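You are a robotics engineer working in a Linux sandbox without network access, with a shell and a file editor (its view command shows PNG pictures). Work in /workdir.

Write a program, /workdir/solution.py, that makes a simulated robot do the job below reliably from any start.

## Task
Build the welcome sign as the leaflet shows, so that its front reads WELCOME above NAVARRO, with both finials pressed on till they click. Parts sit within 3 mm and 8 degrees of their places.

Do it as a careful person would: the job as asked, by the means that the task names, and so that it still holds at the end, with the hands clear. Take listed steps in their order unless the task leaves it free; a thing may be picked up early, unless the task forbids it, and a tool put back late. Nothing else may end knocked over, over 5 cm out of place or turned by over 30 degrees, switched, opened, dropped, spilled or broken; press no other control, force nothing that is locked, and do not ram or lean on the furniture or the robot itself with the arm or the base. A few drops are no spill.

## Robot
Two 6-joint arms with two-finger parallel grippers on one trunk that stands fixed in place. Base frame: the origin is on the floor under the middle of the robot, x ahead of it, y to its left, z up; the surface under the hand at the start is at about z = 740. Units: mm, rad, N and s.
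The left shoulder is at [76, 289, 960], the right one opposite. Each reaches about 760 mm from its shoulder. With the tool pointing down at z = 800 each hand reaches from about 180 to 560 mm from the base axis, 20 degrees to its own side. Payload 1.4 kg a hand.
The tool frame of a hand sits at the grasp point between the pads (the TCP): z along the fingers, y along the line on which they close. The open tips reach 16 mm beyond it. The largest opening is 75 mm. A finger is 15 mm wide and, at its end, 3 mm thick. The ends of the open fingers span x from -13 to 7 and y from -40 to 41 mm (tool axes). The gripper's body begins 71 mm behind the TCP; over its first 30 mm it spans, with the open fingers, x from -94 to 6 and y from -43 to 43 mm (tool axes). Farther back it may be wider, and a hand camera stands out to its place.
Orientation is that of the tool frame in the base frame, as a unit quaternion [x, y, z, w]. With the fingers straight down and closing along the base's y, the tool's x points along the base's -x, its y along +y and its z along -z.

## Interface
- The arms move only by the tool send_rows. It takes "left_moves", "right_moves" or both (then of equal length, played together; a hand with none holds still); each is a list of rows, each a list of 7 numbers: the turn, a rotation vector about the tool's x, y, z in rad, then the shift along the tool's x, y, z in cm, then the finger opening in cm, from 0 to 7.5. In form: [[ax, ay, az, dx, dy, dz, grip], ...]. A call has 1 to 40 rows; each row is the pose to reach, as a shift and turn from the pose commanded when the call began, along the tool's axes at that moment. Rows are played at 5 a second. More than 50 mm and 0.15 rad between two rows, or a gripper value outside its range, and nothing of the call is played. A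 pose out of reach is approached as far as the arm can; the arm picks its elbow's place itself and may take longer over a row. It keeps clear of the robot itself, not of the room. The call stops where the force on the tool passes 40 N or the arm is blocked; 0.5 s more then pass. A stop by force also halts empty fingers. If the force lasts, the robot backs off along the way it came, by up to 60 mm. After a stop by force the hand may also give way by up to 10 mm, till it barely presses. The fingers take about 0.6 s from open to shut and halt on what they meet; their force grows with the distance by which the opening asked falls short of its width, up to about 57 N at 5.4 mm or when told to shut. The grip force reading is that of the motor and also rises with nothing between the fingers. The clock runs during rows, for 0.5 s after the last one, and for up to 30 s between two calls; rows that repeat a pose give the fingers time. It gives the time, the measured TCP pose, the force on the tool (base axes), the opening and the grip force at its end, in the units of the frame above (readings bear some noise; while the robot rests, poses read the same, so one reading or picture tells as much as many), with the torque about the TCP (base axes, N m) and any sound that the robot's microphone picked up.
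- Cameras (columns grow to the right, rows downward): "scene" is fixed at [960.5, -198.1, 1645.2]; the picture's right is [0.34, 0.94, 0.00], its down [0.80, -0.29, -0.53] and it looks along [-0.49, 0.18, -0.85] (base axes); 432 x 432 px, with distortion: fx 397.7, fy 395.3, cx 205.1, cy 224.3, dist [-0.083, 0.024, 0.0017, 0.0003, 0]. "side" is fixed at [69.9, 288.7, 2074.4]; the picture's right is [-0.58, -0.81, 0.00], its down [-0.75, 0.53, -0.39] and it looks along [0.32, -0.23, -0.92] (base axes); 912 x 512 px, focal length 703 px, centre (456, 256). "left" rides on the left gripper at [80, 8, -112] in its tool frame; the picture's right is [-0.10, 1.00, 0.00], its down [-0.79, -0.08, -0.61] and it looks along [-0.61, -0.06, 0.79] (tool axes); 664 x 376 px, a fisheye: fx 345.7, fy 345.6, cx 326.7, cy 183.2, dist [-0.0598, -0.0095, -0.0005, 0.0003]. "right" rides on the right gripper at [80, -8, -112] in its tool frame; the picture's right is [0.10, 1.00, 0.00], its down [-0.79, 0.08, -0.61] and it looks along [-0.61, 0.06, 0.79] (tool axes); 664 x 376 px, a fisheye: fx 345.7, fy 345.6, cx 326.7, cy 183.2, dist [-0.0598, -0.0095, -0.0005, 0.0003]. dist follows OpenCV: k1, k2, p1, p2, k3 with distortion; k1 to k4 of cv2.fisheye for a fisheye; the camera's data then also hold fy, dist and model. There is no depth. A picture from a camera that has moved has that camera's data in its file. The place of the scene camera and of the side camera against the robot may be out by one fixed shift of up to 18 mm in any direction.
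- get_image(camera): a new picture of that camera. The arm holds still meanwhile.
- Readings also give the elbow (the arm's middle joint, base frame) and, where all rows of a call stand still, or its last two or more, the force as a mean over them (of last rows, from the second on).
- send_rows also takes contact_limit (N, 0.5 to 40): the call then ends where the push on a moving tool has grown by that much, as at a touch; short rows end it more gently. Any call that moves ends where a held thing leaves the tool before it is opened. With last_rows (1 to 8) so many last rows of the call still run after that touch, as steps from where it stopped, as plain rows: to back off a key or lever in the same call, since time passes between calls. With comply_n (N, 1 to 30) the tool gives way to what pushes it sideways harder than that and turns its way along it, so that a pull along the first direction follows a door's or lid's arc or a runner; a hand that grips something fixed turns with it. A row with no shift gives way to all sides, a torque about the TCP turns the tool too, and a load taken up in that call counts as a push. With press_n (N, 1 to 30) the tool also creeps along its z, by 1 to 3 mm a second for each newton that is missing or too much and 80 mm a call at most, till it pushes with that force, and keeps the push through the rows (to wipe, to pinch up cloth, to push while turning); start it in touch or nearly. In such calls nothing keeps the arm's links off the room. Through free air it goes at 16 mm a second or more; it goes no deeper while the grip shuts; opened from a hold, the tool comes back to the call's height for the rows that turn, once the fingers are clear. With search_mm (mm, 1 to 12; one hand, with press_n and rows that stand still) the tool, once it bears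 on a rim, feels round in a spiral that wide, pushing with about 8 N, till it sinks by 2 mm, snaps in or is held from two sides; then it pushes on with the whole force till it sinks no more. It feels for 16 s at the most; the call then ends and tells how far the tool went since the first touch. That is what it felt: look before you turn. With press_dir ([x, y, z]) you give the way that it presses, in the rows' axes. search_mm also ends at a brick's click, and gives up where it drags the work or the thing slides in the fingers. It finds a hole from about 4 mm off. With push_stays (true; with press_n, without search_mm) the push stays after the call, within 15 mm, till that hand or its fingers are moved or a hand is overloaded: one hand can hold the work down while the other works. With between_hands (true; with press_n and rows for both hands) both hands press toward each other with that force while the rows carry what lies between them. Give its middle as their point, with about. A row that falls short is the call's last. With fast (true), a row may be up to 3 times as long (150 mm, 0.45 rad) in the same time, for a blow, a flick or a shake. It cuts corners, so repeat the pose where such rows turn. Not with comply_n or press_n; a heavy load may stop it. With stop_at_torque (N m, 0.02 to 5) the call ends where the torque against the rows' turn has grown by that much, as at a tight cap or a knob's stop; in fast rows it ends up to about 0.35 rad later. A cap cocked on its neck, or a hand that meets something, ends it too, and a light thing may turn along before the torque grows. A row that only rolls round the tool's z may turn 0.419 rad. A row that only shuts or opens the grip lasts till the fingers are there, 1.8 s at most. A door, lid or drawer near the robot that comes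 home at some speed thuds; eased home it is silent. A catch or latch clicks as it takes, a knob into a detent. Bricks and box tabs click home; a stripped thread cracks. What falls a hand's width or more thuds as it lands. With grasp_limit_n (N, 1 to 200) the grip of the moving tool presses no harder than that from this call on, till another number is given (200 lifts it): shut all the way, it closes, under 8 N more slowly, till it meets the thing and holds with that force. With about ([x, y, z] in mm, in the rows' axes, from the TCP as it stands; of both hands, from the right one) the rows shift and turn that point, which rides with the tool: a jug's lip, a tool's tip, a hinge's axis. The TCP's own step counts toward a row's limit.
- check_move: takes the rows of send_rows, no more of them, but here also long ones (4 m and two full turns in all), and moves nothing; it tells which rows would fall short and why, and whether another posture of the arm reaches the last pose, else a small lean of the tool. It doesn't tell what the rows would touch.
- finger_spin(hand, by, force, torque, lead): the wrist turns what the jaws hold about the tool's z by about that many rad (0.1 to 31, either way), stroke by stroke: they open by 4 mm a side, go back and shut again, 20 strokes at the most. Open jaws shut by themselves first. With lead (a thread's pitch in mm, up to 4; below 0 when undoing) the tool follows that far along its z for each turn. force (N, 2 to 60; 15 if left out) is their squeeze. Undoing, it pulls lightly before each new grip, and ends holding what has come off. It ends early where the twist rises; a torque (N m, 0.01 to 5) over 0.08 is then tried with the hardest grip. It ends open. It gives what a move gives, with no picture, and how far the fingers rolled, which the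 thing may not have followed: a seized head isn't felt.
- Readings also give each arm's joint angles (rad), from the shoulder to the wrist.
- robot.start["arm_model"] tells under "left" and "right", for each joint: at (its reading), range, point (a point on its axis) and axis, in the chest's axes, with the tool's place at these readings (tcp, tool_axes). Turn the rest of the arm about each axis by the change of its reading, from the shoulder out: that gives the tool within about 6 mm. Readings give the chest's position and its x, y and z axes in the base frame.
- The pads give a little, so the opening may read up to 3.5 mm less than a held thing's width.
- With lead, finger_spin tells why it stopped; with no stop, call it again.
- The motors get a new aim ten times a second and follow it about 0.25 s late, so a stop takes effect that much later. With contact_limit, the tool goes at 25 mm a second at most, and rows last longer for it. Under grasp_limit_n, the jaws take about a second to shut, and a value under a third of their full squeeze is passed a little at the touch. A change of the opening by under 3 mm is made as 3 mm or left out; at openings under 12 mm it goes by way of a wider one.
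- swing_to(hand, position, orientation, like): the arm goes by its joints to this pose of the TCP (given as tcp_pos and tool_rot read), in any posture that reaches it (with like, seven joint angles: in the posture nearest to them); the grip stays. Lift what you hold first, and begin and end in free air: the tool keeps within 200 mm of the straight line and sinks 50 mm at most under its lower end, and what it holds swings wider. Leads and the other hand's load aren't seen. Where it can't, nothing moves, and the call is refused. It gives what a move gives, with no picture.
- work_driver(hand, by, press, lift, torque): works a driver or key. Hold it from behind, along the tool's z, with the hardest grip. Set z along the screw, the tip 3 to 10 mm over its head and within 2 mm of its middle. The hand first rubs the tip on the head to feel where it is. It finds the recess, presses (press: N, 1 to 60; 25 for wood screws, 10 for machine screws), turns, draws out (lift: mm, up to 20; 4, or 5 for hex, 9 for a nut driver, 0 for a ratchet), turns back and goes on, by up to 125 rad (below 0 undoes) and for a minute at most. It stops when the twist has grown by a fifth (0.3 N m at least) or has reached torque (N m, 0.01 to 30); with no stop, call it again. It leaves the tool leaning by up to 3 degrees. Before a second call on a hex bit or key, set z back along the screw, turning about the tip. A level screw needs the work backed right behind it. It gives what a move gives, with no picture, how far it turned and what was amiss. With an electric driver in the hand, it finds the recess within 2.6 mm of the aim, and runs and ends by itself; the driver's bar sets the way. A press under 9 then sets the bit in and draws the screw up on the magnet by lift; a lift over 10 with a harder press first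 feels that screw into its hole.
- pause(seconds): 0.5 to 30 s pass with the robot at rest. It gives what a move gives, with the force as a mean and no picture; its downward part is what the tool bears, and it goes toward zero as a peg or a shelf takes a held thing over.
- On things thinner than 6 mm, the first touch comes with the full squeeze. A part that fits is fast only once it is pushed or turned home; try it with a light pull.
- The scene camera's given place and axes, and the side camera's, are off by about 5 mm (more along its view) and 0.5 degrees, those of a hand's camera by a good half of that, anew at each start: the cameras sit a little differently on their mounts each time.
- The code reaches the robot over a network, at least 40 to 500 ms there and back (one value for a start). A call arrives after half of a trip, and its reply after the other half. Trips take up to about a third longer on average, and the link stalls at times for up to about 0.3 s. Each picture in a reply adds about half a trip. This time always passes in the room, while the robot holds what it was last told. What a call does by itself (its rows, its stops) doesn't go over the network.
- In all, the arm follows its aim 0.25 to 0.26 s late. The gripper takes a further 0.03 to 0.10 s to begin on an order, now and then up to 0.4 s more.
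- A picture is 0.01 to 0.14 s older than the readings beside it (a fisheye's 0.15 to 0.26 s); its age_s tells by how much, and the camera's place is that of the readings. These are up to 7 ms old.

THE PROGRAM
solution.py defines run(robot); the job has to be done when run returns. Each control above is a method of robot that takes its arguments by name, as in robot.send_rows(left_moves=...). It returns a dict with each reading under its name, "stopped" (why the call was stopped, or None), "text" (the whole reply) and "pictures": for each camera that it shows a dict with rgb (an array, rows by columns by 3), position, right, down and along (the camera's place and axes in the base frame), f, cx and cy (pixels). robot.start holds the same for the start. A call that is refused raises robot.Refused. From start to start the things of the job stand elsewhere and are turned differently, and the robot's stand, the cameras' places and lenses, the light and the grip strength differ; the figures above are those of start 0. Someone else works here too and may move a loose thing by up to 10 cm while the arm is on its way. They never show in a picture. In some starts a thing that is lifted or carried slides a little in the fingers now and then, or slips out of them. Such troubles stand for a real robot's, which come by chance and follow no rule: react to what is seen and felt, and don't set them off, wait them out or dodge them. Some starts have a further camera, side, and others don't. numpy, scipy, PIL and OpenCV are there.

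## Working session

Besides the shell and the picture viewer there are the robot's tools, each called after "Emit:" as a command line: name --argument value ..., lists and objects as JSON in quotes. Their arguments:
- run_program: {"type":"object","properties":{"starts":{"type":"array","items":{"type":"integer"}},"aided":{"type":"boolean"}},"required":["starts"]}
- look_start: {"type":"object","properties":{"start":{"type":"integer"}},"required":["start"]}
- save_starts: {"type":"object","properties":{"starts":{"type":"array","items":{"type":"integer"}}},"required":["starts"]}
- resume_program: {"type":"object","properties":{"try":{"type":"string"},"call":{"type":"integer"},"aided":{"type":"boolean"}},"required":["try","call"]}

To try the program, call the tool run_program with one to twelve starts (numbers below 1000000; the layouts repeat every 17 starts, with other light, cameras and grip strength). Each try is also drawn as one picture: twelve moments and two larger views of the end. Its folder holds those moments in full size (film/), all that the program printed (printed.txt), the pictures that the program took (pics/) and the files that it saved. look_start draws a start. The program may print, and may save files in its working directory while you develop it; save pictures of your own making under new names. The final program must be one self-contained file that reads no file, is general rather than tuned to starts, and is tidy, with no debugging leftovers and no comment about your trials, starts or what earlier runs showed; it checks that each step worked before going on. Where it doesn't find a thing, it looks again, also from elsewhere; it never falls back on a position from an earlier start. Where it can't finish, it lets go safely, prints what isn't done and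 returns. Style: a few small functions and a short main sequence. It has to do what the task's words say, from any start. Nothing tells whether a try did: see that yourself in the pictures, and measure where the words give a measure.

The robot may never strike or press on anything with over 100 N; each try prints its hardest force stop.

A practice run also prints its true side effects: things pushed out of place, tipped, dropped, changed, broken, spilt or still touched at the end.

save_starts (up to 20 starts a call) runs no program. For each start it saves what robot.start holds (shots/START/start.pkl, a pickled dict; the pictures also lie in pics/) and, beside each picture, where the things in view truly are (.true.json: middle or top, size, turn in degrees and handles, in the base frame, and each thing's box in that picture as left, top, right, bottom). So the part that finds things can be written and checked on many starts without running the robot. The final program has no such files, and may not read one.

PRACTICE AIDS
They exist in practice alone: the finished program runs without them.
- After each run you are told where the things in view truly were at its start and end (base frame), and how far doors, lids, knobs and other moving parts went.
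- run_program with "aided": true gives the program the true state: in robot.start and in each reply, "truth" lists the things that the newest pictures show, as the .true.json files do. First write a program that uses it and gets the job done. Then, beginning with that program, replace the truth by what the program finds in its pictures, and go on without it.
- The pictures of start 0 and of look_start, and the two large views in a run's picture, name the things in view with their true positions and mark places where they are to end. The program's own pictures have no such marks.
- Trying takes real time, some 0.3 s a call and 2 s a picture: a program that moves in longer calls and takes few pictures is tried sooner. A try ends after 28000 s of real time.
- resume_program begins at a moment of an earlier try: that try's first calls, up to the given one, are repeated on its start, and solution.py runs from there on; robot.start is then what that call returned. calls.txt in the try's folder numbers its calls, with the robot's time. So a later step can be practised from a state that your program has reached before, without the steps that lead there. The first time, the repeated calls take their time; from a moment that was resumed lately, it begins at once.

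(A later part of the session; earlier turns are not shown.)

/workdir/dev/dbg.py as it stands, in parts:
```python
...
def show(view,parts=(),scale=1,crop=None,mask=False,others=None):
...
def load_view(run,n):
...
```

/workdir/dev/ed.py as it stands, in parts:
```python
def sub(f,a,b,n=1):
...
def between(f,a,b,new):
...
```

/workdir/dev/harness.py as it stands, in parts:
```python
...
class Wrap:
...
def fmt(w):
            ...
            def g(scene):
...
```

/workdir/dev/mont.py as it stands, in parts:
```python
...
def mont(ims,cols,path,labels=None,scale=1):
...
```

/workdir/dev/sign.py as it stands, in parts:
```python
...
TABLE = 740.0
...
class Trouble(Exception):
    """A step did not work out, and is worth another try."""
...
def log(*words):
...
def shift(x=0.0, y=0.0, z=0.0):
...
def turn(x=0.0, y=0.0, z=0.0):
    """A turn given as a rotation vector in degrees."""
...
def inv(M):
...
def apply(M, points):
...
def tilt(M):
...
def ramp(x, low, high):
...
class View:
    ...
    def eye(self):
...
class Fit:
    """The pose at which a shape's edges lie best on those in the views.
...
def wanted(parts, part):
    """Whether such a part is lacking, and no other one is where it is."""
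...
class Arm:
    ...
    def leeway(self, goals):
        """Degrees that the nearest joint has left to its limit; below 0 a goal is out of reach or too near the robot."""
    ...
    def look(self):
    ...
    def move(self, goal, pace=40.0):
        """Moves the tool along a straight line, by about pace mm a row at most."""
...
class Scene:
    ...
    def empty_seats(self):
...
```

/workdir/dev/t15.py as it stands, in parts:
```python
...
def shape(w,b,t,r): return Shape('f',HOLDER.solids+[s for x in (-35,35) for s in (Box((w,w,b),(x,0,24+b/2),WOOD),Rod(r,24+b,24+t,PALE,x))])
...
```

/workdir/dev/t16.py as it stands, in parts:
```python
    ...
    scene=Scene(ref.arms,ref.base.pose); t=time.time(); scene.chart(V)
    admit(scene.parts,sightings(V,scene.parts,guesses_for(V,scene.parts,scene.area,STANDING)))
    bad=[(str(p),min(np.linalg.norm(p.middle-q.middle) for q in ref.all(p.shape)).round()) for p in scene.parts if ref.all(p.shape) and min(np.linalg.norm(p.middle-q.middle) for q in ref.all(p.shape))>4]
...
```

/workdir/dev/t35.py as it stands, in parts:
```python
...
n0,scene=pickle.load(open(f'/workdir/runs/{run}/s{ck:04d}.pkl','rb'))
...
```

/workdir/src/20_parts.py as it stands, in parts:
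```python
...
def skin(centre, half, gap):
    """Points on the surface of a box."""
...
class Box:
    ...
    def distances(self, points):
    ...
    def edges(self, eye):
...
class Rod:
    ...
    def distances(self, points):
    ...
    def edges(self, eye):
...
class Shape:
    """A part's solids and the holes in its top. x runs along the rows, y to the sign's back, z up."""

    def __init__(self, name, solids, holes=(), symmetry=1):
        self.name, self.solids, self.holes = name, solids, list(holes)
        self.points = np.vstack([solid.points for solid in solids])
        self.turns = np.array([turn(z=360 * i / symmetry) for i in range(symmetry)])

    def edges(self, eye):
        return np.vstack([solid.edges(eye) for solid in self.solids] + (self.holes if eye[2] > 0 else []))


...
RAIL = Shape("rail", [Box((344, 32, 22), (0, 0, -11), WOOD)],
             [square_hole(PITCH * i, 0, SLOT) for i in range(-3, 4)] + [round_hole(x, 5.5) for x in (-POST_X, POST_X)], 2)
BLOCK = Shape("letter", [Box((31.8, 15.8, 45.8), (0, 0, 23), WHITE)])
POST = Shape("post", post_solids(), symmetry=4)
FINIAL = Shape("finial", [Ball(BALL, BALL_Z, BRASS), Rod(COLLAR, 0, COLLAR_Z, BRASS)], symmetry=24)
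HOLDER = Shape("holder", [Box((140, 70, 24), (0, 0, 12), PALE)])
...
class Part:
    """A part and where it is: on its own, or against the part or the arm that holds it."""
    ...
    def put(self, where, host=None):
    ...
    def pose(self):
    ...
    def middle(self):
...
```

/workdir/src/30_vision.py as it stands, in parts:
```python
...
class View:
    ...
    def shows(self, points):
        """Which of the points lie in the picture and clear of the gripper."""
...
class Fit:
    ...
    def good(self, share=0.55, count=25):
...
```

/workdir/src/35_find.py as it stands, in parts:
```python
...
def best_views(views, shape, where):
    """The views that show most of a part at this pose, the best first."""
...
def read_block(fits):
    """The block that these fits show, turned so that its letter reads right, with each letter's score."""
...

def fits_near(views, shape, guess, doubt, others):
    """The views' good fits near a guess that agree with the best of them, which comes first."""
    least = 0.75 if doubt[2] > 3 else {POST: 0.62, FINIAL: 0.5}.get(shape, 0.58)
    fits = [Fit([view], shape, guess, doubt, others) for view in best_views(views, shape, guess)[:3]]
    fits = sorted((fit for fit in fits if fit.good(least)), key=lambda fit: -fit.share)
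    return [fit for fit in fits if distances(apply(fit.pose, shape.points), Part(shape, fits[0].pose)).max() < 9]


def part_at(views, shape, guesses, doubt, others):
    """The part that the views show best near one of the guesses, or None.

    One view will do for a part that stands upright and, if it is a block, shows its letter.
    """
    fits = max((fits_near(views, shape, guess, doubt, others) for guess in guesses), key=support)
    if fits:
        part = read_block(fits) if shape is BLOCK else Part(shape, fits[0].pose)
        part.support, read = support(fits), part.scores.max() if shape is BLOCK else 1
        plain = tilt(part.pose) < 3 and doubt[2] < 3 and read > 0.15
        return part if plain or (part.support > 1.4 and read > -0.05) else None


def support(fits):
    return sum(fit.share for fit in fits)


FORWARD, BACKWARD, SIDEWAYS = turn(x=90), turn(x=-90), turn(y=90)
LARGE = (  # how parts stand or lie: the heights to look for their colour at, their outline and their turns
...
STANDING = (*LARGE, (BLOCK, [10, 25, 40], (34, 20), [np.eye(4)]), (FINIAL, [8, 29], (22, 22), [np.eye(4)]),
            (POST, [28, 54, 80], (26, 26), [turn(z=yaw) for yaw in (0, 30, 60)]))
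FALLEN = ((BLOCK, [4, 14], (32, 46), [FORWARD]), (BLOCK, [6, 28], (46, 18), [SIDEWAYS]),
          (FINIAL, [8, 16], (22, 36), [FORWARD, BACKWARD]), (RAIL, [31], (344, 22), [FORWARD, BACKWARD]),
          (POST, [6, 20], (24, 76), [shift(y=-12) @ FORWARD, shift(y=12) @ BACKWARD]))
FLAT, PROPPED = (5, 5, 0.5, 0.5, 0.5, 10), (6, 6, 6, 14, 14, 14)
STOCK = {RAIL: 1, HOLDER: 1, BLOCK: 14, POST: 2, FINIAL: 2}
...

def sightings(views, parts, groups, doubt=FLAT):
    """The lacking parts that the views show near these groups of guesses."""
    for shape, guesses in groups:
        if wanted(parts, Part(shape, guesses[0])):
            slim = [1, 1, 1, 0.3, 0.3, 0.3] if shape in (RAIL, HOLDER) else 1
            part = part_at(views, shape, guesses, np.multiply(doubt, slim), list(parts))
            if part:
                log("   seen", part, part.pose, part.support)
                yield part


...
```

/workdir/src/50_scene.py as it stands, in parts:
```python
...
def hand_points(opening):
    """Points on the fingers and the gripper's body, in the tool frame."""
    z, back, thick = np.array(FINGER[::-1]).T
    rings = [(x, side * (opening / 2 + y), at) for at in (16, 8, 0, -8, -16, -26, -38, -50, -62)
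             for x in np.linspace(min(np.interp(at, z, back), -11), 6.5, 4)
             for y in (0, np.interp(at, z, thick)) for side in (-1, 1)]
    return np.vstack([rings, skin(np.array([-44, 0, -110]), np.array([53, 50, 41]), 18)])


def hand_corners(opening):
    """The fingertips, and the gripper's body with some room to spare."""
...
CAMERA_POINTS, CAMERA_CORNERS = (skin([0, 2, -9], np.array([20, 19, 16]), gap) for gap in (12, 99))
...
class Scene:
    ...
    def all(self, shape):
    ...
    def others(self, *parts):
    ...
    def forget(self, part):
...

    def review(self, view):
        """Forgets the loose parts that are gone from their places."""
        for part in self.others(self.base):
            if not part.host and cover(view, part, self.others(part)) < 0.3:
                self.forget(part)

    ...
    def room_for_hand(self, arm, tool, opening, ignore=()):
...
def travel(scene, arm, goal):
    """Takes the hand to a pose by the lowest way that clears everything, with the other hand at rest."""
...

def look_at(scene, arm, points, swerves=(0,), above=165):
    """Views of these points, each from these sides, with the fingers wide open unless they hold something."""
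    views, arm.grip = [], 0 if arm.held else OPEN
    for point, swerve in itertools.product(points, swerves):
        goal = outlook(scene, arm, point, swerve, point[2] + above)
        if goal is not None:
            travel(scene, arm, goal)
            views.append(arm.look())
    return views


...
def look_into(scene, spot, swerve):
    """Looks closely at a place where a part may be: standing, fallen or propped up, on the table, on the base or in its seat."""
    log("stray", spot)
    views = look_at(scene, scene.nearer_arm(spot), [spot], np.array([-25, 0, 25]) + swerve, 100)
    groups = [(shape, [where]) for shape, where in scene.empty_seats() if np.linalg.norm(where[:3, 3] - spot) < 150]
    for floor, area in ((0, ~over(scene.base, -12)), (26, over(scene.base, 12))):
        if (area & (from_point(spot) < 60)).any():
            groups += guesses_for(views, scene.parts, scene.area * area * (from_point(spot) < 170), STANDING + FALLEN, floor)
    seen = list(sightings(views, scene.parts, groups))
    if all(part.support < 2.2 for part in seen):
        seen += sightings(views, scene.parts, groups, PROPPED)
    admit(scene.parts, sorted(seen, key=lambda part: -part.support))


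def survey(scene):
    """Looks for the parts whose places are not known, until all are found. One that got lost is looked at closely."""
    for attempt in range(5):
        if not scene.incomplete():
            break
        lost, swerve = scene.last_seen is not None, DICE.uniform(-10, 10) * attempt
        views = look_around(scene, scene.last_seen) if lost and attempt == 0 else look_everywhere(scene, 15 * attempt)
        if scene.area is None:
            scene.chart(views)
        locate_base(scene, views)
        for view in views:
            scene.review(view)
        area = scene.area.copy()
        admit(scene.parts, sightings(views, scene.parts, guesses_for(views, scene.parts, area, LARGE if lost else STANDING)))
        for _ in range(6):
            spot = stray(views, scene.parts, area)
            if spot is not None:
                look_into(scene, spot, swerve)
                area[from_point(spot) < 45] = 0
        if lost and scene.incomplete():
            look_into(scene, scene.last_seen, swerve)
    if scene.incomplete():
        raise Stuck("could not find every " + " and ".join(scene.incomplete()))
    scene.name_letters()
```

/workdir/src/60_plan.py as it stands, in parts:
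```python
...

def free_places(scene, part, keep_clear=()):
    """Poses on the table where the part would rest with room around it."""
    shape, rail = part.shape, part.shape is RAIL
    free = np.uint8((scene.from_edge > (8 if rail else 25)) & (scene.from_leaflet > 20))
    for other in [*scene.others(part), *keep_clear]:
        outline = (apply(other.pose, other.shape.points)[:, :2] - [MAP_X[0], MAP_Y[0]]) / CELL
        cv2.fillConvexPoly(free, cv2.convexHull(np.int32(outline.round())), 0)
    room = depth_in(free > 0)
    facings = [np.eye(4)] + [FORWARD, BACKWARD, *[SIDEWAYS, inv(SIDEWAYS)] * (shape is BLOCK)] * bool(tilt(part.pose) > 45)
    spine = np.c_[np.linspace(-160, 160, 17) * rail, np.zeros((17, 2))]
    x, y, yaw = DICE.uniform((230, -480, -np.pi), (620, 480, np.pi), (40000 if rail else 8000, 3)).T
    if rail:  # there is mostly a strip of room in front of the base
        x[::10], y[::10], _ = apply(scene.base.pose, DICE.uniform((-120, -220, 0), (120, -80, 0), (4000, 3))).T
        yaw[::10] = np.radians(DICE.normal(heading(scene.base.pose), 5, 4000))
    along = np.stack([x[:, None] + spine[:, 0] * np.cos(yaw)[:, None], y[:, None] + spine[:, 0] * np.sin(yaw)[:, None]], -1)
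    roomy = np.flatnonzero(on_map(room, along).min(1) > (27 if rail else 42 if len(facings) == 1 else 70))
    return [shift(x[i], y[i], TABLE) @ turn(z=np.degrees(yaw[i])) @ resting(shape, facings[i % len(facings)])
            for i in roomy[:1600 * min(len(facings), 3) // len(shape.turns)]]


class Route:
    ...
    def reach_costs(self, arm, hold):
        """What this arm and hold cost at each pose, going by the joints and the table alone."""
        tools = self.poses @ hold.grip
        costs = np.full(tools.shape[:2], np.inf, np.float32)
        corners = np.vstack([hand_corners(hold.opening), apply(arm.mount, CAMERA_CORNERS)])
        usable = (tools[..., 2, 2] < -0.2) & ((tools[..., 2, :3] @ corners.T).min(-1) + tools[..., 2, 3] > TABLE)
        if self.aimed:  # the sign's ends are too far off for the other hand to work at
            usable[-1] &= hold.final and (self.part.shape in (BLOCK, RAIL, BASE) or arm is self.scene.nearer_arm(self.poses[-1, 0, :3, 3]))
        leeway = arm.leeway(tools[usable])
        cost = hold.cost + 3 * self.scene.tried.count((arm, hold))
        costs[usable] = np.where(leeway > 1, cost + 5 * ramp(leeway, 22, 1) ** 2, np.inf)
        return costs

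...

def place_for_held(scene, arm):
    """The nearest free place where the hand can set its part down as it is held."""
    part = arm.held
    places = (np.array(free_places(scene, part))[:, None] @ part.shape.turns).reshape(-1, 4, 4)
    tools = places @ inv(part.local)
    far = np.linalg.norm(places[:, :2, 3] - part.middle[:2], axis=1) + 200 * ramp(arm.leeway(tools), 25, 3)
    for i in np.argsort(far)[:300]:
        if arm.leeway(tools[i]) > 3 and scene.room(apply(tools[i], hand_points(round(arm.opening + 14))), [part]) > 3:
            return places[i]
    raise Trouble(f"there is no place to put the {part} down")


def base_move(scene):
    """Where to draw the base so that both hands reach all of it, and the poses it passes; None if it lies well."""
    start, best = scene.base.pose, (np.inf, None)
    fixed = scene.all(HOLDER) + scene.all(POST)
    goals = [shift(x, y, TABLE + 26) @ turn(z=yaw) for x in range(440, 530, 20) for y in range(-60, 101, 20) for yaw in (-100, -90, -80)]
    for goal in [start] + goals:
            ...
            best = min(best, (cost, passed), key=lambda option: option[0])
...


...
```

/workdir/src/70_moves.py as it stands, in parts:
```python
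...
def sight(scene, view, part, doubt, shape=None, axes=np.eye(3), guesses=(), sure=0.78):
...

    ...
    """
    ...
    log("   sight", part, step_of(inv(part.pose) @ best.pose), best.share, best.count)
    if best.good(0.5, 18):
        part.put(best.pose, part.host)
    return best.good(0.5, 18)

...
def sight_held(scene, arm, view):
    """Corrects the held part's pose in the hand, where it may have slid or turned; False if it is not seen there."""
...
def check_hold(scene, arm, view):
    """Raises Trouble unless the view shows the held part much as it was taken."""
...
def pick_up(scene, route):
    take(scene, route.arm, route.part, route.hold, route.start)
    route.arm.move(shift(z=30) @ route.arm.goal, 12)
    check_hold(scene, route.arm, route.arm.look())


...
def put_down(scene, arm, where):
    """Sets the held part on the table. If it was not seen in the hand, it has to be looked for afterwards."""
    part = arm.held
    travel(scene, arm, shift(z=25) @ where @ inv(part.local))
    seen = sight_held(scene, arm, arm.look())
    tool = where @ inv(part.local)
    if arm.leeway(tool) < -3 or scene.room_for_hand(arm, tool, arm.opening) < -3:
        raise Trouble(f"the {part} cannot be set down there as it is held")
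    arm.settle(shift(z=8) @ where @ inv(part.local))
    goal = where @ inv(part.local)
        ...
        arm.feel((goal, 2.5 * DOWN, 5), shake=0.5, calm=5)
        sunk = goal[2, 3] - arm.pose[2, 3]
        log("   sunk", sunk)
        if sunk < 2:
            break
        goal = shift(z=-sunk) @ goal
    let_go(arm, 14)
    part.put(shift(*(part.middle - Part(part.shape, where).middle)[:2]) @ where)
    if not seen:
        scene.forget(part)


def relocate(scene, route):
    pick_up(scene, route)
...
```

```bash
cd /workdir/runs; grep -v settled 029_start20/log.txt | tail -42 | cut -c1-150; awk '/DEV DROP rail/{p=1} p' 029_start18/log.txt | grep -v settled | cut -c1-130 | head -60
```

```text
[139 237s]    gripped 31.10 [ 0.18 -0.7  -0.14 -0.04  0.   -0.06]
[141 239s]    sight letter V [ 0.09 -0.09  1.02 -0.71 -0.07  0.05] 0.76 46
[143 247s]    sight letter V [ 0.05  0.57 -0.57  1.41 -0.09  0.03] 0.81 48
[143 247s]    sight base [-0.13 -0.46  0.31  0.16  0.09 -0.  ] 0.96 395
[143 247s]    miss [ 0.03  3.86 10.63  1.2  -0.16  0.25]
[145 251s]    sight letter V [ 0.16  0.29 -0.13  0.17 -0.12  0.07] 0.96 47
[145 251s]    sight base [ 1.07 -0.77  0.66  0.17  0.05 -0.12] 0.97 384
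[145 251s]    miss [-0.77  2.23 -0.3   0.22 -0.21  0.15]
[146 259s]    seated? [-0.23  0.04 -1.18  0.35  0.01  0.05]
[150 264s]    sight base [-0.02 -0.15  0.25  0.19  0.18 -0.05] 0.98 374
[150 264s]    sight letter V [-0.26  0.44 -0.42  0.85  0.32  0.42] 0.98 52
[150 264s]    sits letter V [-0.26  0.44 -0.42  0.85  0.32  0.42]
[158 272s] stray [324. 216. 750.]
[164 279s]    seen letter [321.7 219.  739.9]/-112.4/0.0 3.00
[164 279s] found letter [321.7 219.  739.9]/-112.4/0.0 3.00
[164 279s] == advance 16
[164 279s] take letter A right [ 387.1 -349.2  739.9]/-89.0/0.2 lean 24.83 final True
[168 289s]    sight letter A [-0.05  1.17 -1.97  0.15  0.   -0.85] 0.57 70
[168 289s] lost letter A [ 388.3 -349.1  737.9]/-89.9/0.0
[169 292s]    at grip [1.43 0.6  1.07 0.14 0.12 0.18]
[170 294s]    gripped 31.10 [1.83 0.6  0.97 0.11 0.23 0.07]
[172 295s]    sight letter A [ 0.37  0.5  -0.1  -0.34 -0.04  0.09] 0.53 47
[173 297s] DEV DROP letter A [ 387.4 -349.3  775.3]/-89.5/0.8
[174 298s] TROUBLE dev drop
[174 298s] lost letter A [ 387.7 -349.5  775.4]/-89.5/0.8
Traceback (most recent call last):
  File "/workdir/dev/harness.py", line 61, in quiet
    try: f(*a)
         ~^^^^
  File "/workdir/dev/sign.py", line 1928, in run
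    assemble(scene)
    ~~~~~~~~^^^^^^^
  File "/workdir/dev/sign.py", line 1898, in assemble
    free_hands(scene)
    ~~~~~~~~~~^^^^^^^
  File "/workdir/dev/sign.py", line 1884, in free_hands
    scene.forget(arm.held)
    ~~~~~~~~~~~~^^^^^^^^^^
  File "/workdir/dev/sign.py", line 1168, in forget
    self.parts.remove(part)
    ~~~~~~~~~~~~~~~~~^^^^^^
ValueError: list.remove(x): x not in list
[579 1220s] DEV DROP rail [489.6  20.9 894.8]/-87.2/1.0
[580 1221s] TROUBLE dev drop
[580 1221s] lost rail [490.8  20.9 896.1]/-87.2/1.1
[592 1236s] stray [554.  72. 750.]
[598 1245s]    seen rail [488.7  16.2 854.1]/-87.5/0.1 0.91
[598 1245s]    seen rail [530.1  11.6 791.4]/-87.5/90.8 1.72
[598 1245s] found rail [530.1  11.6 791.4]/-87.5/90.8 1.72
[598 1245s] == advance 10
[598 1245s] take rail left [530.1  11.6 791.4]/-87.5/90.8 lean 30.58 final False
[603 1271s]    sight rail [  0.35   2.16 -15.02  -7.46  -0.14  -4.6 ] 0.27 223
[603 1271s] lost rail [530.1  11.6 791.4]/-87.5/90.8
[603 1271s] TROUBLE the rail is not where it was
[613 1284s] stray [384.  -8. 750.]
[620 1300s] stray [362.  44. 750.]
[627 1319s] stray [358.  98. 750.]
[633 1331s] stray [ 528. -312.  750.]
[640 1347s] stray [ 560. -252.  750.]
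[646 1357s] stray [632. 356. 750.]
[653 1372s] stray [519.15  11.09 791.57]
[688 1426s] stray [ 788. -498.  750.]
[694 1442s] stray [ 808. -550.  750.]
[700 1457s] stray [ 828. -458.  750.]
[706 1473s] stray [ 498. -104.  750.]
[712 1488s] stray [630. 422. 750.]
[719 1504s] stray [ 744. -168.  750.]
[726 1520s] stray [519.15  11.09 791.57]
[760 1577s] stray [ 790. -488.  750.]
[766 1590s] stray [ 808. -552.  750.]
[772 1605s] stray [ 834. -454.  750.]
[778 1621s] stray [544.   4. 750.]
[785 1639s] stray [464. 104. 750.]
[791 1650s] stray [518.  92. 750.]
[797 1660s] stray [519.15  11.09 791.57]
[830 1711s] stray [ 804. -470.  750.]
[834 1720s] stray [ 792. -524.  750.]
[838 1730s] stray [618. 306. 750.]
[845 1747s] stray [558. -12. 750.]
[852 1765s] stray [526.  36. 750.]
[859 1781s] stray [484.  82. 750.]
[865 1793s] stray [519.15  11.09 791.57]
[871 1804s]    seen rail [421.1  39.5 854.6]/-49.6/0.2 0.97
[871 1804s] found rail [421.1  39.5 854.6]/-49.6/0.2 0.97
[871 1804s] == advance 10
[871 1804s] take rail right [421.1  39.5 854.6]/-49.6/0.2 lean 30.05 final True
[875 1819s]    sight rail [-1.5  -0.49  0.51  0.24  0.31  0.11] 0.92 386
[876 1823s]    at grip [-0.11 -0.04 -0.1   0.05 -0.16 -0.01]
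[877 1825s]    gripped 42.10 [ 0.09  0.18  0.35 -0.02  0.07  0.05]
[879 1826s]    sight rail [ 0.15 -0.59  0.4   0.14 -0.02 -0.12] 0.82 380
[881 1828s]    sight rail [-0.03  0.03 -0.02 -0.   -0.01 -0.01] 0.82 381
[881 1828s]    sight base [ 2.69  5.5   1.43  0.14 -0.02 -0.13] 0.92 313
[881 1828s]    miss [ 0.73 -9.96 -1.91 -1.75  0.09 -0.03]
[885 1838s]    sight rail [ 0.02 -0.01  0.    0.15  0.02  0.01] 0.79 376
[885 1838s]    sight base [ 1.35  0.14  1.05  0.26 -0.06 -0.22] 0.88 308
[885 1838s]    miss [-0.4  -1.07 -0.96 -0.28  0.06  0.29]
[886 1842s]    peck [0. 0. 0. 0.] [24.04 25.04]
[887 1847s]    seated? [-0.55 -1.41  0.17 -0.17  0.12  0.2 ]
[891 1853s]    sight base [-0.82  0.18  0.43  0.03  0.04  0.16] 1.00 54
[891 1853s]    sight rail [ 0.16 -0.94  0.93  0.55  0.07  0.06] 0.95 374
[891 1853s]    sits rail [ 0.16 -0.94  0.93  0.55  0.07  0.06]
[891 1853s] == advance 9
```

```bash
cd /workdir/dev; python3 - <<'E'
from ed import *
between('35_find.py','def fits_near(','FORWARD, BACKWARD','''def fits_near(views, shape, guess, doubt, others):
    """How well the views bear out a guess, from 0 to 1, and their good fits that agree with the best one, which comes first."""
    least = 0.75 if doubt is PROPPED else shape.least
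    doubt = np.multiply(doubt, [1, 1, 1, 0.3, 0.3, 0.3] if shape in (RAIL, HOLDER) else 1)
    fits = sorted((Fit([view], shape, guess, doubt, others) for view in best_views(views, shape, guess)[:3]), key=lambda fit: -fit.good() * fit.share)
    agreed = [fit for fit in fits if fit.good(least) and distances(apply(fit.pose, shape.points), Part(shape, fits[0].pose)).max() < 9]
    return np.mean([fit.share if fit in agreed else 0.3 for fit in fits] or [0]), agreed


def part_at(views, shape, guesses, doubt, others):
    """The part that the views show best near one of the guesses, or None.

    One view will do if it is a very clear one, or if the part stands as it did at the start.
    """
    support, fits = max((fits_near(views, shape, guess, doubt, others) for guess in guesses), key=lambda found: found[0])
    if fits:
        part = read_block(fits) if shape is BLOCK else Part(shape, fits[0].pose)
        part.support, read = support - 0.12 * (doubt is PROPPED), part.scores.max() if shape is BLOCK else 1
        plain = doubt is UPRIGHT and read > 0.15
        return part if plain or ((len(fits) > 1 or part.support > 0.75) and read > -0.05) else None


''')
sub('35_find.py','key=lambda fit: -fit.good() * fit.share)','key=lambda fit: -fit.share * fit.good(0))')
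sub('35_find.py','(FINIAL, [8, 16], (22, 36), [FORWARD, BACKWARD])','(FINIAL, [8, 16], (22, 36), [turn(x=86), turn(x=-86)])')
sub('35_find.py','FLAT, PROPPED = (5, 5, 0.5, 0.5, 0.5, 10), (6, 6, 6, 14, 14, 14)','UPRIGHT, FLAT, PROPPED = (5, 5, 0.5, 0.5, 0.5, 10), (5, 5, 1.5, 1.5, 1.5, 10), (6, 6, 6, 14, 14, 14)')
sub('35_find.py','groups, doubt=FLAT):','groups, doubt):')
sub('35_find.py','''            slim = [1, 1, 1, 0.3, 0.3, 0.3] if shape in (RAIL, HOLDER) else 1
            part = part_at(views, shape, guesses, np.multiply(doubt, slim), list(parts))
''','''            part = part_at(views, shape, guesses, doubt, list(parts))
''')
sub('20_parts.py','''    """A part's solids and the holes in its top. x runs along the rows, y to the sign's back, z up."""

    def __init__(self, name, solids, holes=(), symmetry=1):
        self.name, self.solids, self.holes = name, solids, list(holes)''','''    """A part's solids and the holes in its top. x runs along the rows, y to the sign's back, z up.

    A picture of the part shows at least the share least of its edges.
    """

    def __init__(self, name, solids, holes=(), symmetry=1, least=0.58):
        self.name, self.solids, self.holes, self.least = name, solids, list(holes), least''')
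sub('20_parts.py','symmetry=4)','symmetry=4, least=0.6)')
sub('20_parts.py','symmetry=24)','symmetry=24, least=0.48)')
sub('70_moves.py','''    if best.good(0.5, 18):
        part.put(best.pose, part.host)
    return best.good(0.5, 18)''','''    seen = best.good(shape.least - 0.1, 18)
    if seen:
        part.put(best.pose, part.host)
    return seen''')
sub('50_scene.py','''    def review(self, view):
        """Forgets the loose parts that are gone from their places."""
        for part in self.others(self.base):''','''    def review(self, view, *sighted):
        """Forgets the loose parts that are gone from their places."""
        for part in self.others(self.base, *sighted):''')
sub('70_moves.py','    scene.review(view)\n','    scene.review(view, part)\n')
sub('50_scene.py','swerves=(0,), above=165):','swerves=(0,)):')
sub('50_scene.py','point[2] + above)','TABLE + 175)')
sub('50_scene.py','np.array([-25, 0, 25]) + swerve, 100)','np.array([-30, 0, 30]) + swerve)')
sub('50_scene.py','''    seen = list(sightings(views, scene.parts, groups))
    if all(part.support < 2.2 for part in seen):
        seen += sightings(views, scene.parts, groups, PROPPED)
''','''    seen = [part for doubt in (FLAT, PROPPED) for part in sightings(views, scene.parts, groups, doubt)]
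''')
sub('50_scene.py','LARGE if lost else STANDING)))','LARGE if lost else STANDING), UPRIGHT))')
sub('50_scene.py','''    """Points on the fingers and the gripper's body, in the tool frame."""''','''    """Points on the fingers, the gripper's body and the wrist, in the tool frame."""''')
sub('50_scene.py','np.array([53, 50, 41]), 18)])','np.array([53, 50, 41]), 18), skin(np.array([-44, 0, -185]), np.full(3, 33), 22)])')
between('60_plan.py','def place_for_held(','def base_move(','''def room_to_set_down(scene, arm, where):
    """The least of the joints' leeway and the hand's room, with the held part at this pose."""
    tool = where @ inv(arm.held.local)
    return min(arm.leeway(tool), scene.room_for_hand(arm, tool, arm.opening + 14))


def place_for_held(scene, arm):
    """The nearest free place where the hand can set its part down: as it is held or, failing that, as it was taken."""
    part = arm.held
    for part.local in (part.local, inv(arm.hold.grip)):
        places = (np.array(free_places(scene, part))[:, None] @ part.shape.turns).reshape(-1, 4, 4)
        tools = places @ inv(part.local)
        far = np.linalg.norm(places[:, :2, 3] - part.middle[:2], axis=1) + 200 * ramp(arm.leeway(tools), 25, 3)
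        usable = np.flatnonzero(clears_table(arm, tools, arm.opening + 14) & (arm.leeway(tools) > 3))
        for where in places[usable[np.argsort(far[usable])[:300]]]:
            if room_to_set_down(scene, arm, where) > 3:
                return where
    raise Trouble(f"there is no place to put the {part} down")


''')
sub('60_plan.py','''        corners = np.vstack([hand_corners(hold.opening), apply(arm.mount, CAMERA_CORNERS)])
        usable = (tools[..., 2, 2] < -0.2) & ((tools[..., 2, :3] @ corners.T).min(-1) + tools[..., 2, 3] > TABLE)
''','''        usable = clears_table(arm, tools, hold.opening)
''')
sub('60_plan.py','''def free_places(scene''','''def clears_table(arm, tools, opening):
    """Which of the tool poses point downward, with the hand and its camera above the table."""
    corners = np.vstack([hand_corners(opening), apply(arm.mount, CAMERA_CORNERS)])
    return (tools[..., 2, 2] < -0.2) & ((tools[..., 2, :3] @ corners.T).min(-1) + tools[..., 2, 3] > TABLE)


def free_places(scene''')
sub('60_plan.py','''    facings = [np.eye(4)] + [FORWARD, BACKWARD, *[SIDEWAYS, inv(SIDEWAYS)] * (shape is BLOCK)] * bool(tilt(part.pose) > 45)
''','''    lying = [turn(x=86), turn(x=-86)] if shape is FINIAL else [FORWARD, BACKWARD] + [SIDEWAYS, inv(SIDEWAYS)] * (shape is BLOCK)
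    facings = [np.eye(4)] + lying * bool(tilt(part.pose) > 45)
''')
sub('70_moves.py','''    route.arm.move(shift(z=30) @ route.arm.goal, 12)
    check_hold(scene, route.arm, route.arm.look())
''','''    route.arm.move(shift(z=30) @ route.arm.goal, 12)
    (check_hold if route.aimed and route.arrives else sight_held)(scene, route.arm, route.arm.look())
''')
sub('70_moves.py','''    """Sets the held part on the table. If it was not seen in the hand, it has to be looked for afterwards."""
    part = arm.held
    travel(scene, arm, shift(z=25) @ where @ inv(part.local))
    seen = sight_held(scene, arm, arm.look())
    tool = where @ inv(part.local)
    if arm.leeway(tool) < -3 or scene.room_for_hand(arm, tool, arm.opening) < -3:
        raise Trouble(f"the {part} cannot be set down there as it is held")
''','''    """Sets the held part on the table. If it cannot be set down squarely, it has to be looked for afterwards."""
    part = arm.held
    if room_to_set_down(scene, arm, where) < -3:
        where = place_for_held(scene, arm)
    planned = part.local
    travel(scene, arm, shift(z=25) @ where @ inv(planned))
    square = sight_held(scene, arm, arm.look()) and room_to_set_down(scene, arm, where) >= -3
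    part.local = part.local if square else planned
''')
sub('70_moves.py','    if not seen:\n        scene.forget(part)\n\n\ndef relocate','    if not square:\n        scene.forget(part)\n\n\ndef relocate')
E
./build.sh; sed -i 's/scene.area,STANDING)))/scene.area,STANDING),UPRIGHT))/' t16.py; python3 t16.py 028_start{7,8,13,14,15,16} 029_start{17,18,19,20,21,22} | sed 's/np.float64//g' | cut -c1-200; python3 t35.py 029_start21 390 386 432 102 780;  python3 t35.py 029_start21 429 425 432 102 780; python3 t35.py 029_start18 598 594 554 72 750 rail
```

```text
028_start7 {'rail': 1, 'holder': 1, 'letter': 14, 'post': 2, 'finial': 2} [('finial', (4.0))] None 5s [0.91 0.86 0.86 0.6 ]
028_start8 {'rail': 1, 'holder': 1, 'letter': 14, 'post': 2, 'finial': 2} [] None 5s [0.85 0.91 0.91 0.78]
028_start13 {'rail': 1, 'holder': 1, 'letter': 13, 'post': 2, 'finial': 2} [('rail', (5.0)), ('letter', (7.0)), ('finial', (6.0)), ('post', (9.0)), ('post', (14.0))] [492. 454. 750.] 5s [0.85 0.92 0.6
028_start14 {'rail': 1, 'holder': 1, 'letter': 14, 'post': 2, 'finial': 2} [('rail', (4.0)), ('letter', (7.0)), ('finial', (6.0))] None 4s [0.88 0.91 0.92 0.9 ]
028_start15 {'rail': 1, 'holder': 1, 'letter': 14, 'post': 2, 'finial': 2} [('letter', (9.0)), ('letter', (10.0)), ('letter', (10.0))] None 4s [0.88 0.92 0.81 0.89]
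028_start16 {'rail': 1, 'holder': 1, 'letter': 14, 'post': 2, 'finial': 2} [('finial', (5.0))] None 5s [0.78 0.77 0.85 0.77]
029_start17 {'rail': 1, 'holder': 1, 'letter': 13, 'post': 2, 'finial': 2} [('letter', (4.0))] [494. 286. 750.] 5s [0.84 0.86 0.71 0.84]
029_start18 {'rail': 1, 'holder': 1, 'letter': 14, 'post': 2, 'finial': 2} [('post', (4.0)), ('post', (7.0))] None 5s [0.83 0.89 0.82 0.82]
029_start19 {'rail': 1, 'holder': 1, 'letter': 14, 'post': 2, 'finial': 2} [('post', (16.0)), ('post', (15.0))] None 5s [0.82 0.89 0.83 0.65]
029_start20 {'rail': 1, 'holder': 1, 'letter': 13, 'post': 2, 'finial': 2} [('letter', (4.0))] [ 524. -310.  750.] 5s [0.74 0.89 0.79 0.83]
029_start21 {'rail': 1, 'holder': 1, 'letter': 14, 'post': 2, 'finial': 2} [] None 5s [0.79 0.93 0.81 0.67]
029_start22 {'rail': 1, 'holder': 1, 'letter': 14, 'post': 2, 'finial': 2} [('letter', (4.0)), ('post', (14.0)), ('post', (16.0))] None 5s [0.86 0.91 0.84 0.77]
without finial [428.2 108.  765.9]/-109.7/0.0
stray [432. 102. 780.]
   seen finial [419.7 108.9 764.4]/-120.1/0.1 0.46
   seen finial [443.6  81.4 775.4]/-149.8/85.5 0.54
   seen finial [429.2 103.2 754.3]/-119.9/0.7 0.73
found finial [429.2 103.2 754.3]/-119.9/0.7 0.73
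1.119791030883789
without finial [434.4  98.7 766. ]/-120.2/0.0
stray [432. 102. 780.]
   seen finial [443.3  81.6 776.3]/-151.9/85.9 0.49
found finial [443.3  81.6 776.3]/-151.9/85.9 0.49
1.218041181564331
without rail [530.1  11.6 791.4]/-87.5/90.8
stray [554.  72. 750.]
   seen rail [561.6  56.5 760.6]/-87.6/90.3 0.57
   seen rail [527.9  11.1 783.4]/-87.6/89.9 0.77
   seen rail [544.6  59.6 751.3]/-87.2/88.6 0.50
found rail [527.9  11.1 783.4]/-87.6/89.9 0.77
6.695224285125732
```

```bash
cd /workdir/dev; cat > t44.py <<'E'
from harness import *
n0,scene=pickle.load(open('/workdir/runs/029_start18/s0598.pkl','rb')); scene.parts.remove(scene.all(RAIL)[0])
V=[load_view('029_start18',n) for n in (594,596,598)]
s,G=[g for g in scene.empty_seats() if g[0] is RAIL][0]
print([v.shows(apply(G,RAIL.points)).mean() for v in V],wanted(scene.parts,Part(RAIL,G)))
ims=[]
for v in V:
    f=Fit([v],RAIL,G,np.multiply(FLAT,[1,1,1,.3,.3,.3]),scene.parts); print(f.share,f.count,fmt(f.pose)); ims.append(show(v,[Part(RAIL,f.pose)],others=scene.parts))
ims.append(show(V[1],[Part(RAIL,shift(527.9,11.1,783.4)@turn(z=-87.6)@turn(x=-90))],others=scene.parts))
mont(ims,2,'/workdir/tmp/a.png')
E
python3 t44.py
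```

```text
[np.float64(0.3787878787878788), np.float64(0.9053030303030303), np.float64(0.9621212121212122)] True
0.37362637362637363 91 [488.7  20.8 853.9]/-85.6/0.1
0.8859649122807017 342 [498.   19.9 853.8]/-87.2/1.0
0.9634831460674157 356 [488.8  16.2 854.1]/-87.5/0.6
```

View /workdir/tmp/a.png

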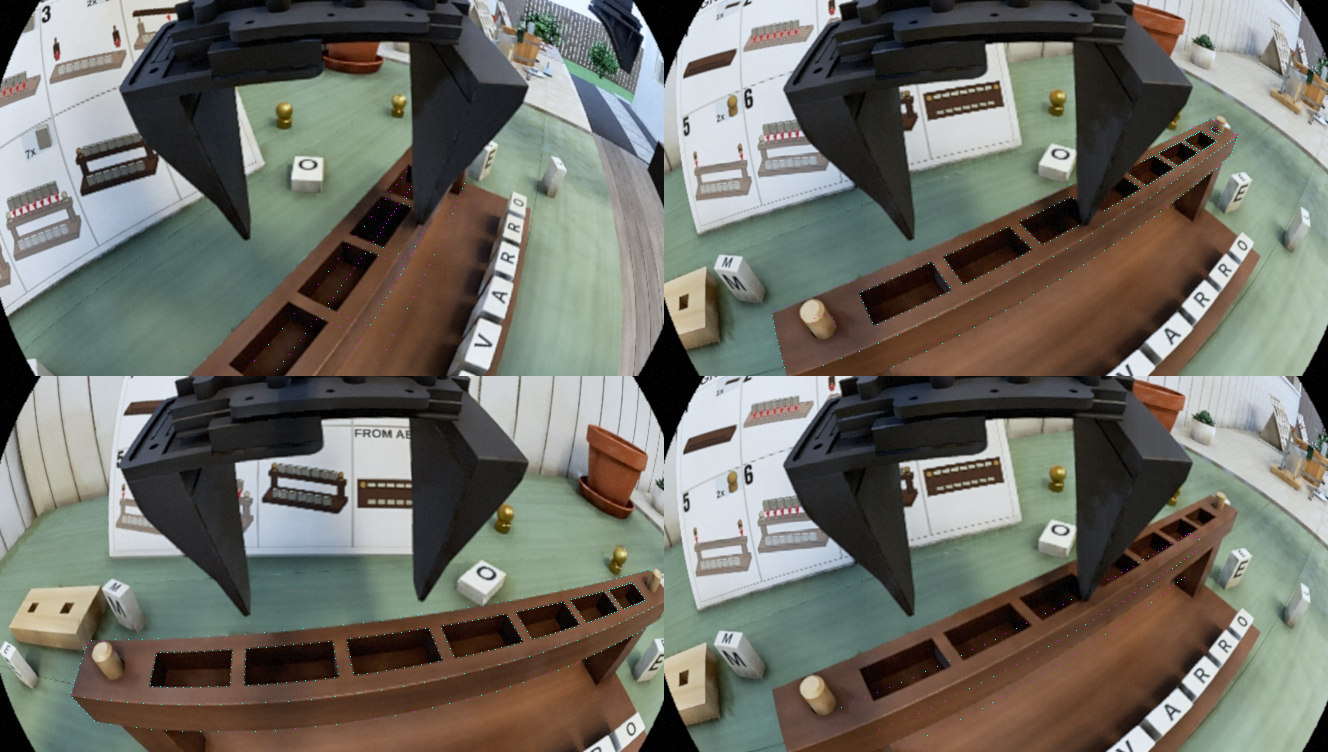

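```bash
cd /workdir/dev; python3 - <<'E'
from ed import *
sub('35_find.py','''    agreed = [fit for fit in fits if fit.good(least) and distances(apply(fit.pose, shape.points), Part(shape, fits[0].pose)).max() < 9]
''','''    agreed = [fit for fit in fits if fit.good(least) and distances(apply(fit.pose, shape.points), Part(shape, fits[0].pose)).max() < 9
              and sunk(shape, fit.pose, others) < sunk(shape, guess, others) + 6]
''')
sub('35_find.py','''def fits_near(''','''def sunk(shape, where, others):
    """How deep a part at this pose would be in the table or in other parts."""
    points = apply(where, shape.points)
    return -min(0, points[:, 2].min() - TABLE, *(distances(points, other).min() for other in others))


def fits_near(''')
sub('70_moves.py','''        sunk = goal[2, 3] - arm.pose[2, 3]
        log("   sunk", sunk)
        if sunk < 2:
            break
        goal = shift(z=-sunk) @ goal
''','''        drop = goal[2, 3] - arm.pose[2, 3]
        log("   sunk", drop)
        if drop < 2:
            break
        goal = shift(z=-drop) @ goal
''')
E
./build.sh; python3 t35.py 029_start21 390 386 432 102 780; python3 t16.py 028_start{7,13} 029_start{20,22} | sed 's/np.float64//g' | cut -c1-200; cat final.py; cp full.py ../solution.py; df -h /workdir | tail -1; du -sh ../runs
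```

```text
without finial [428.2 108.  765.9]/-109.7/0.0
stray [432. 102. 780.]
   seen finial [419.7 108.9 764.4]/-120.1/0.1 0.46
   seen finial [443.6  81.4 775.4]/-149.8/85.5 0.54
found finial [443.6  81.4 775.4]/-149.8/85.5 0.54
1.3183104991912842
028_start7 {'rail': 1, 'holder': 1, 'letter': 14, 'post': 2, 'finial': 2} [('finial', (4.0))] None 4s [0.91 0.86 0.86 0.6 ]
028_start13 {'rail': 1, 'holder': 1, 'letter': 13, 'post': 2, 'finial': 2} [('rail', (5.0)), ('letter', (7.0)), ('finial', (6.0)), ('post', (9.0)), ('post', (14.0))] [492. 454. 750.] 5s [0.85 0.92 0.6
029_start20 {'rail': 1, 'holder': 1, 'letter': 13, 'post': 2, 'finial': 2} [('letter', (4.0))] [ 524. -310.  750.] 5s [0.74 0.89 0.79 0.83]
029_start22 {'rail': 1, 'holder': 1, 'letter': 14, 'post': 2, 'finial': 2} [('letter', (4.0)), ('post', (14.0)), ('post', (16.0))] None 4s [0.86 0.91 0.84 0.77]
"writes dev/final_solution.py: sign.py without its development logging"
import re, ast
s = open('/workdir/dev/sign.py').read()
s = s.replace('def log(*words):\n    pass\n\n\n', '')
s = ''.join(l for l in s.splitlines(True) if not re.match(r'\s*log\(', l))
assert not re.search(r'(?<![.\w])log\(', s)
ast.parse(s)
open('/workdir/dev/final_solution.py', 'w').write(s)
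/dev/vda        252G  4.7G   77G   6% /
3.2G	../runs
```

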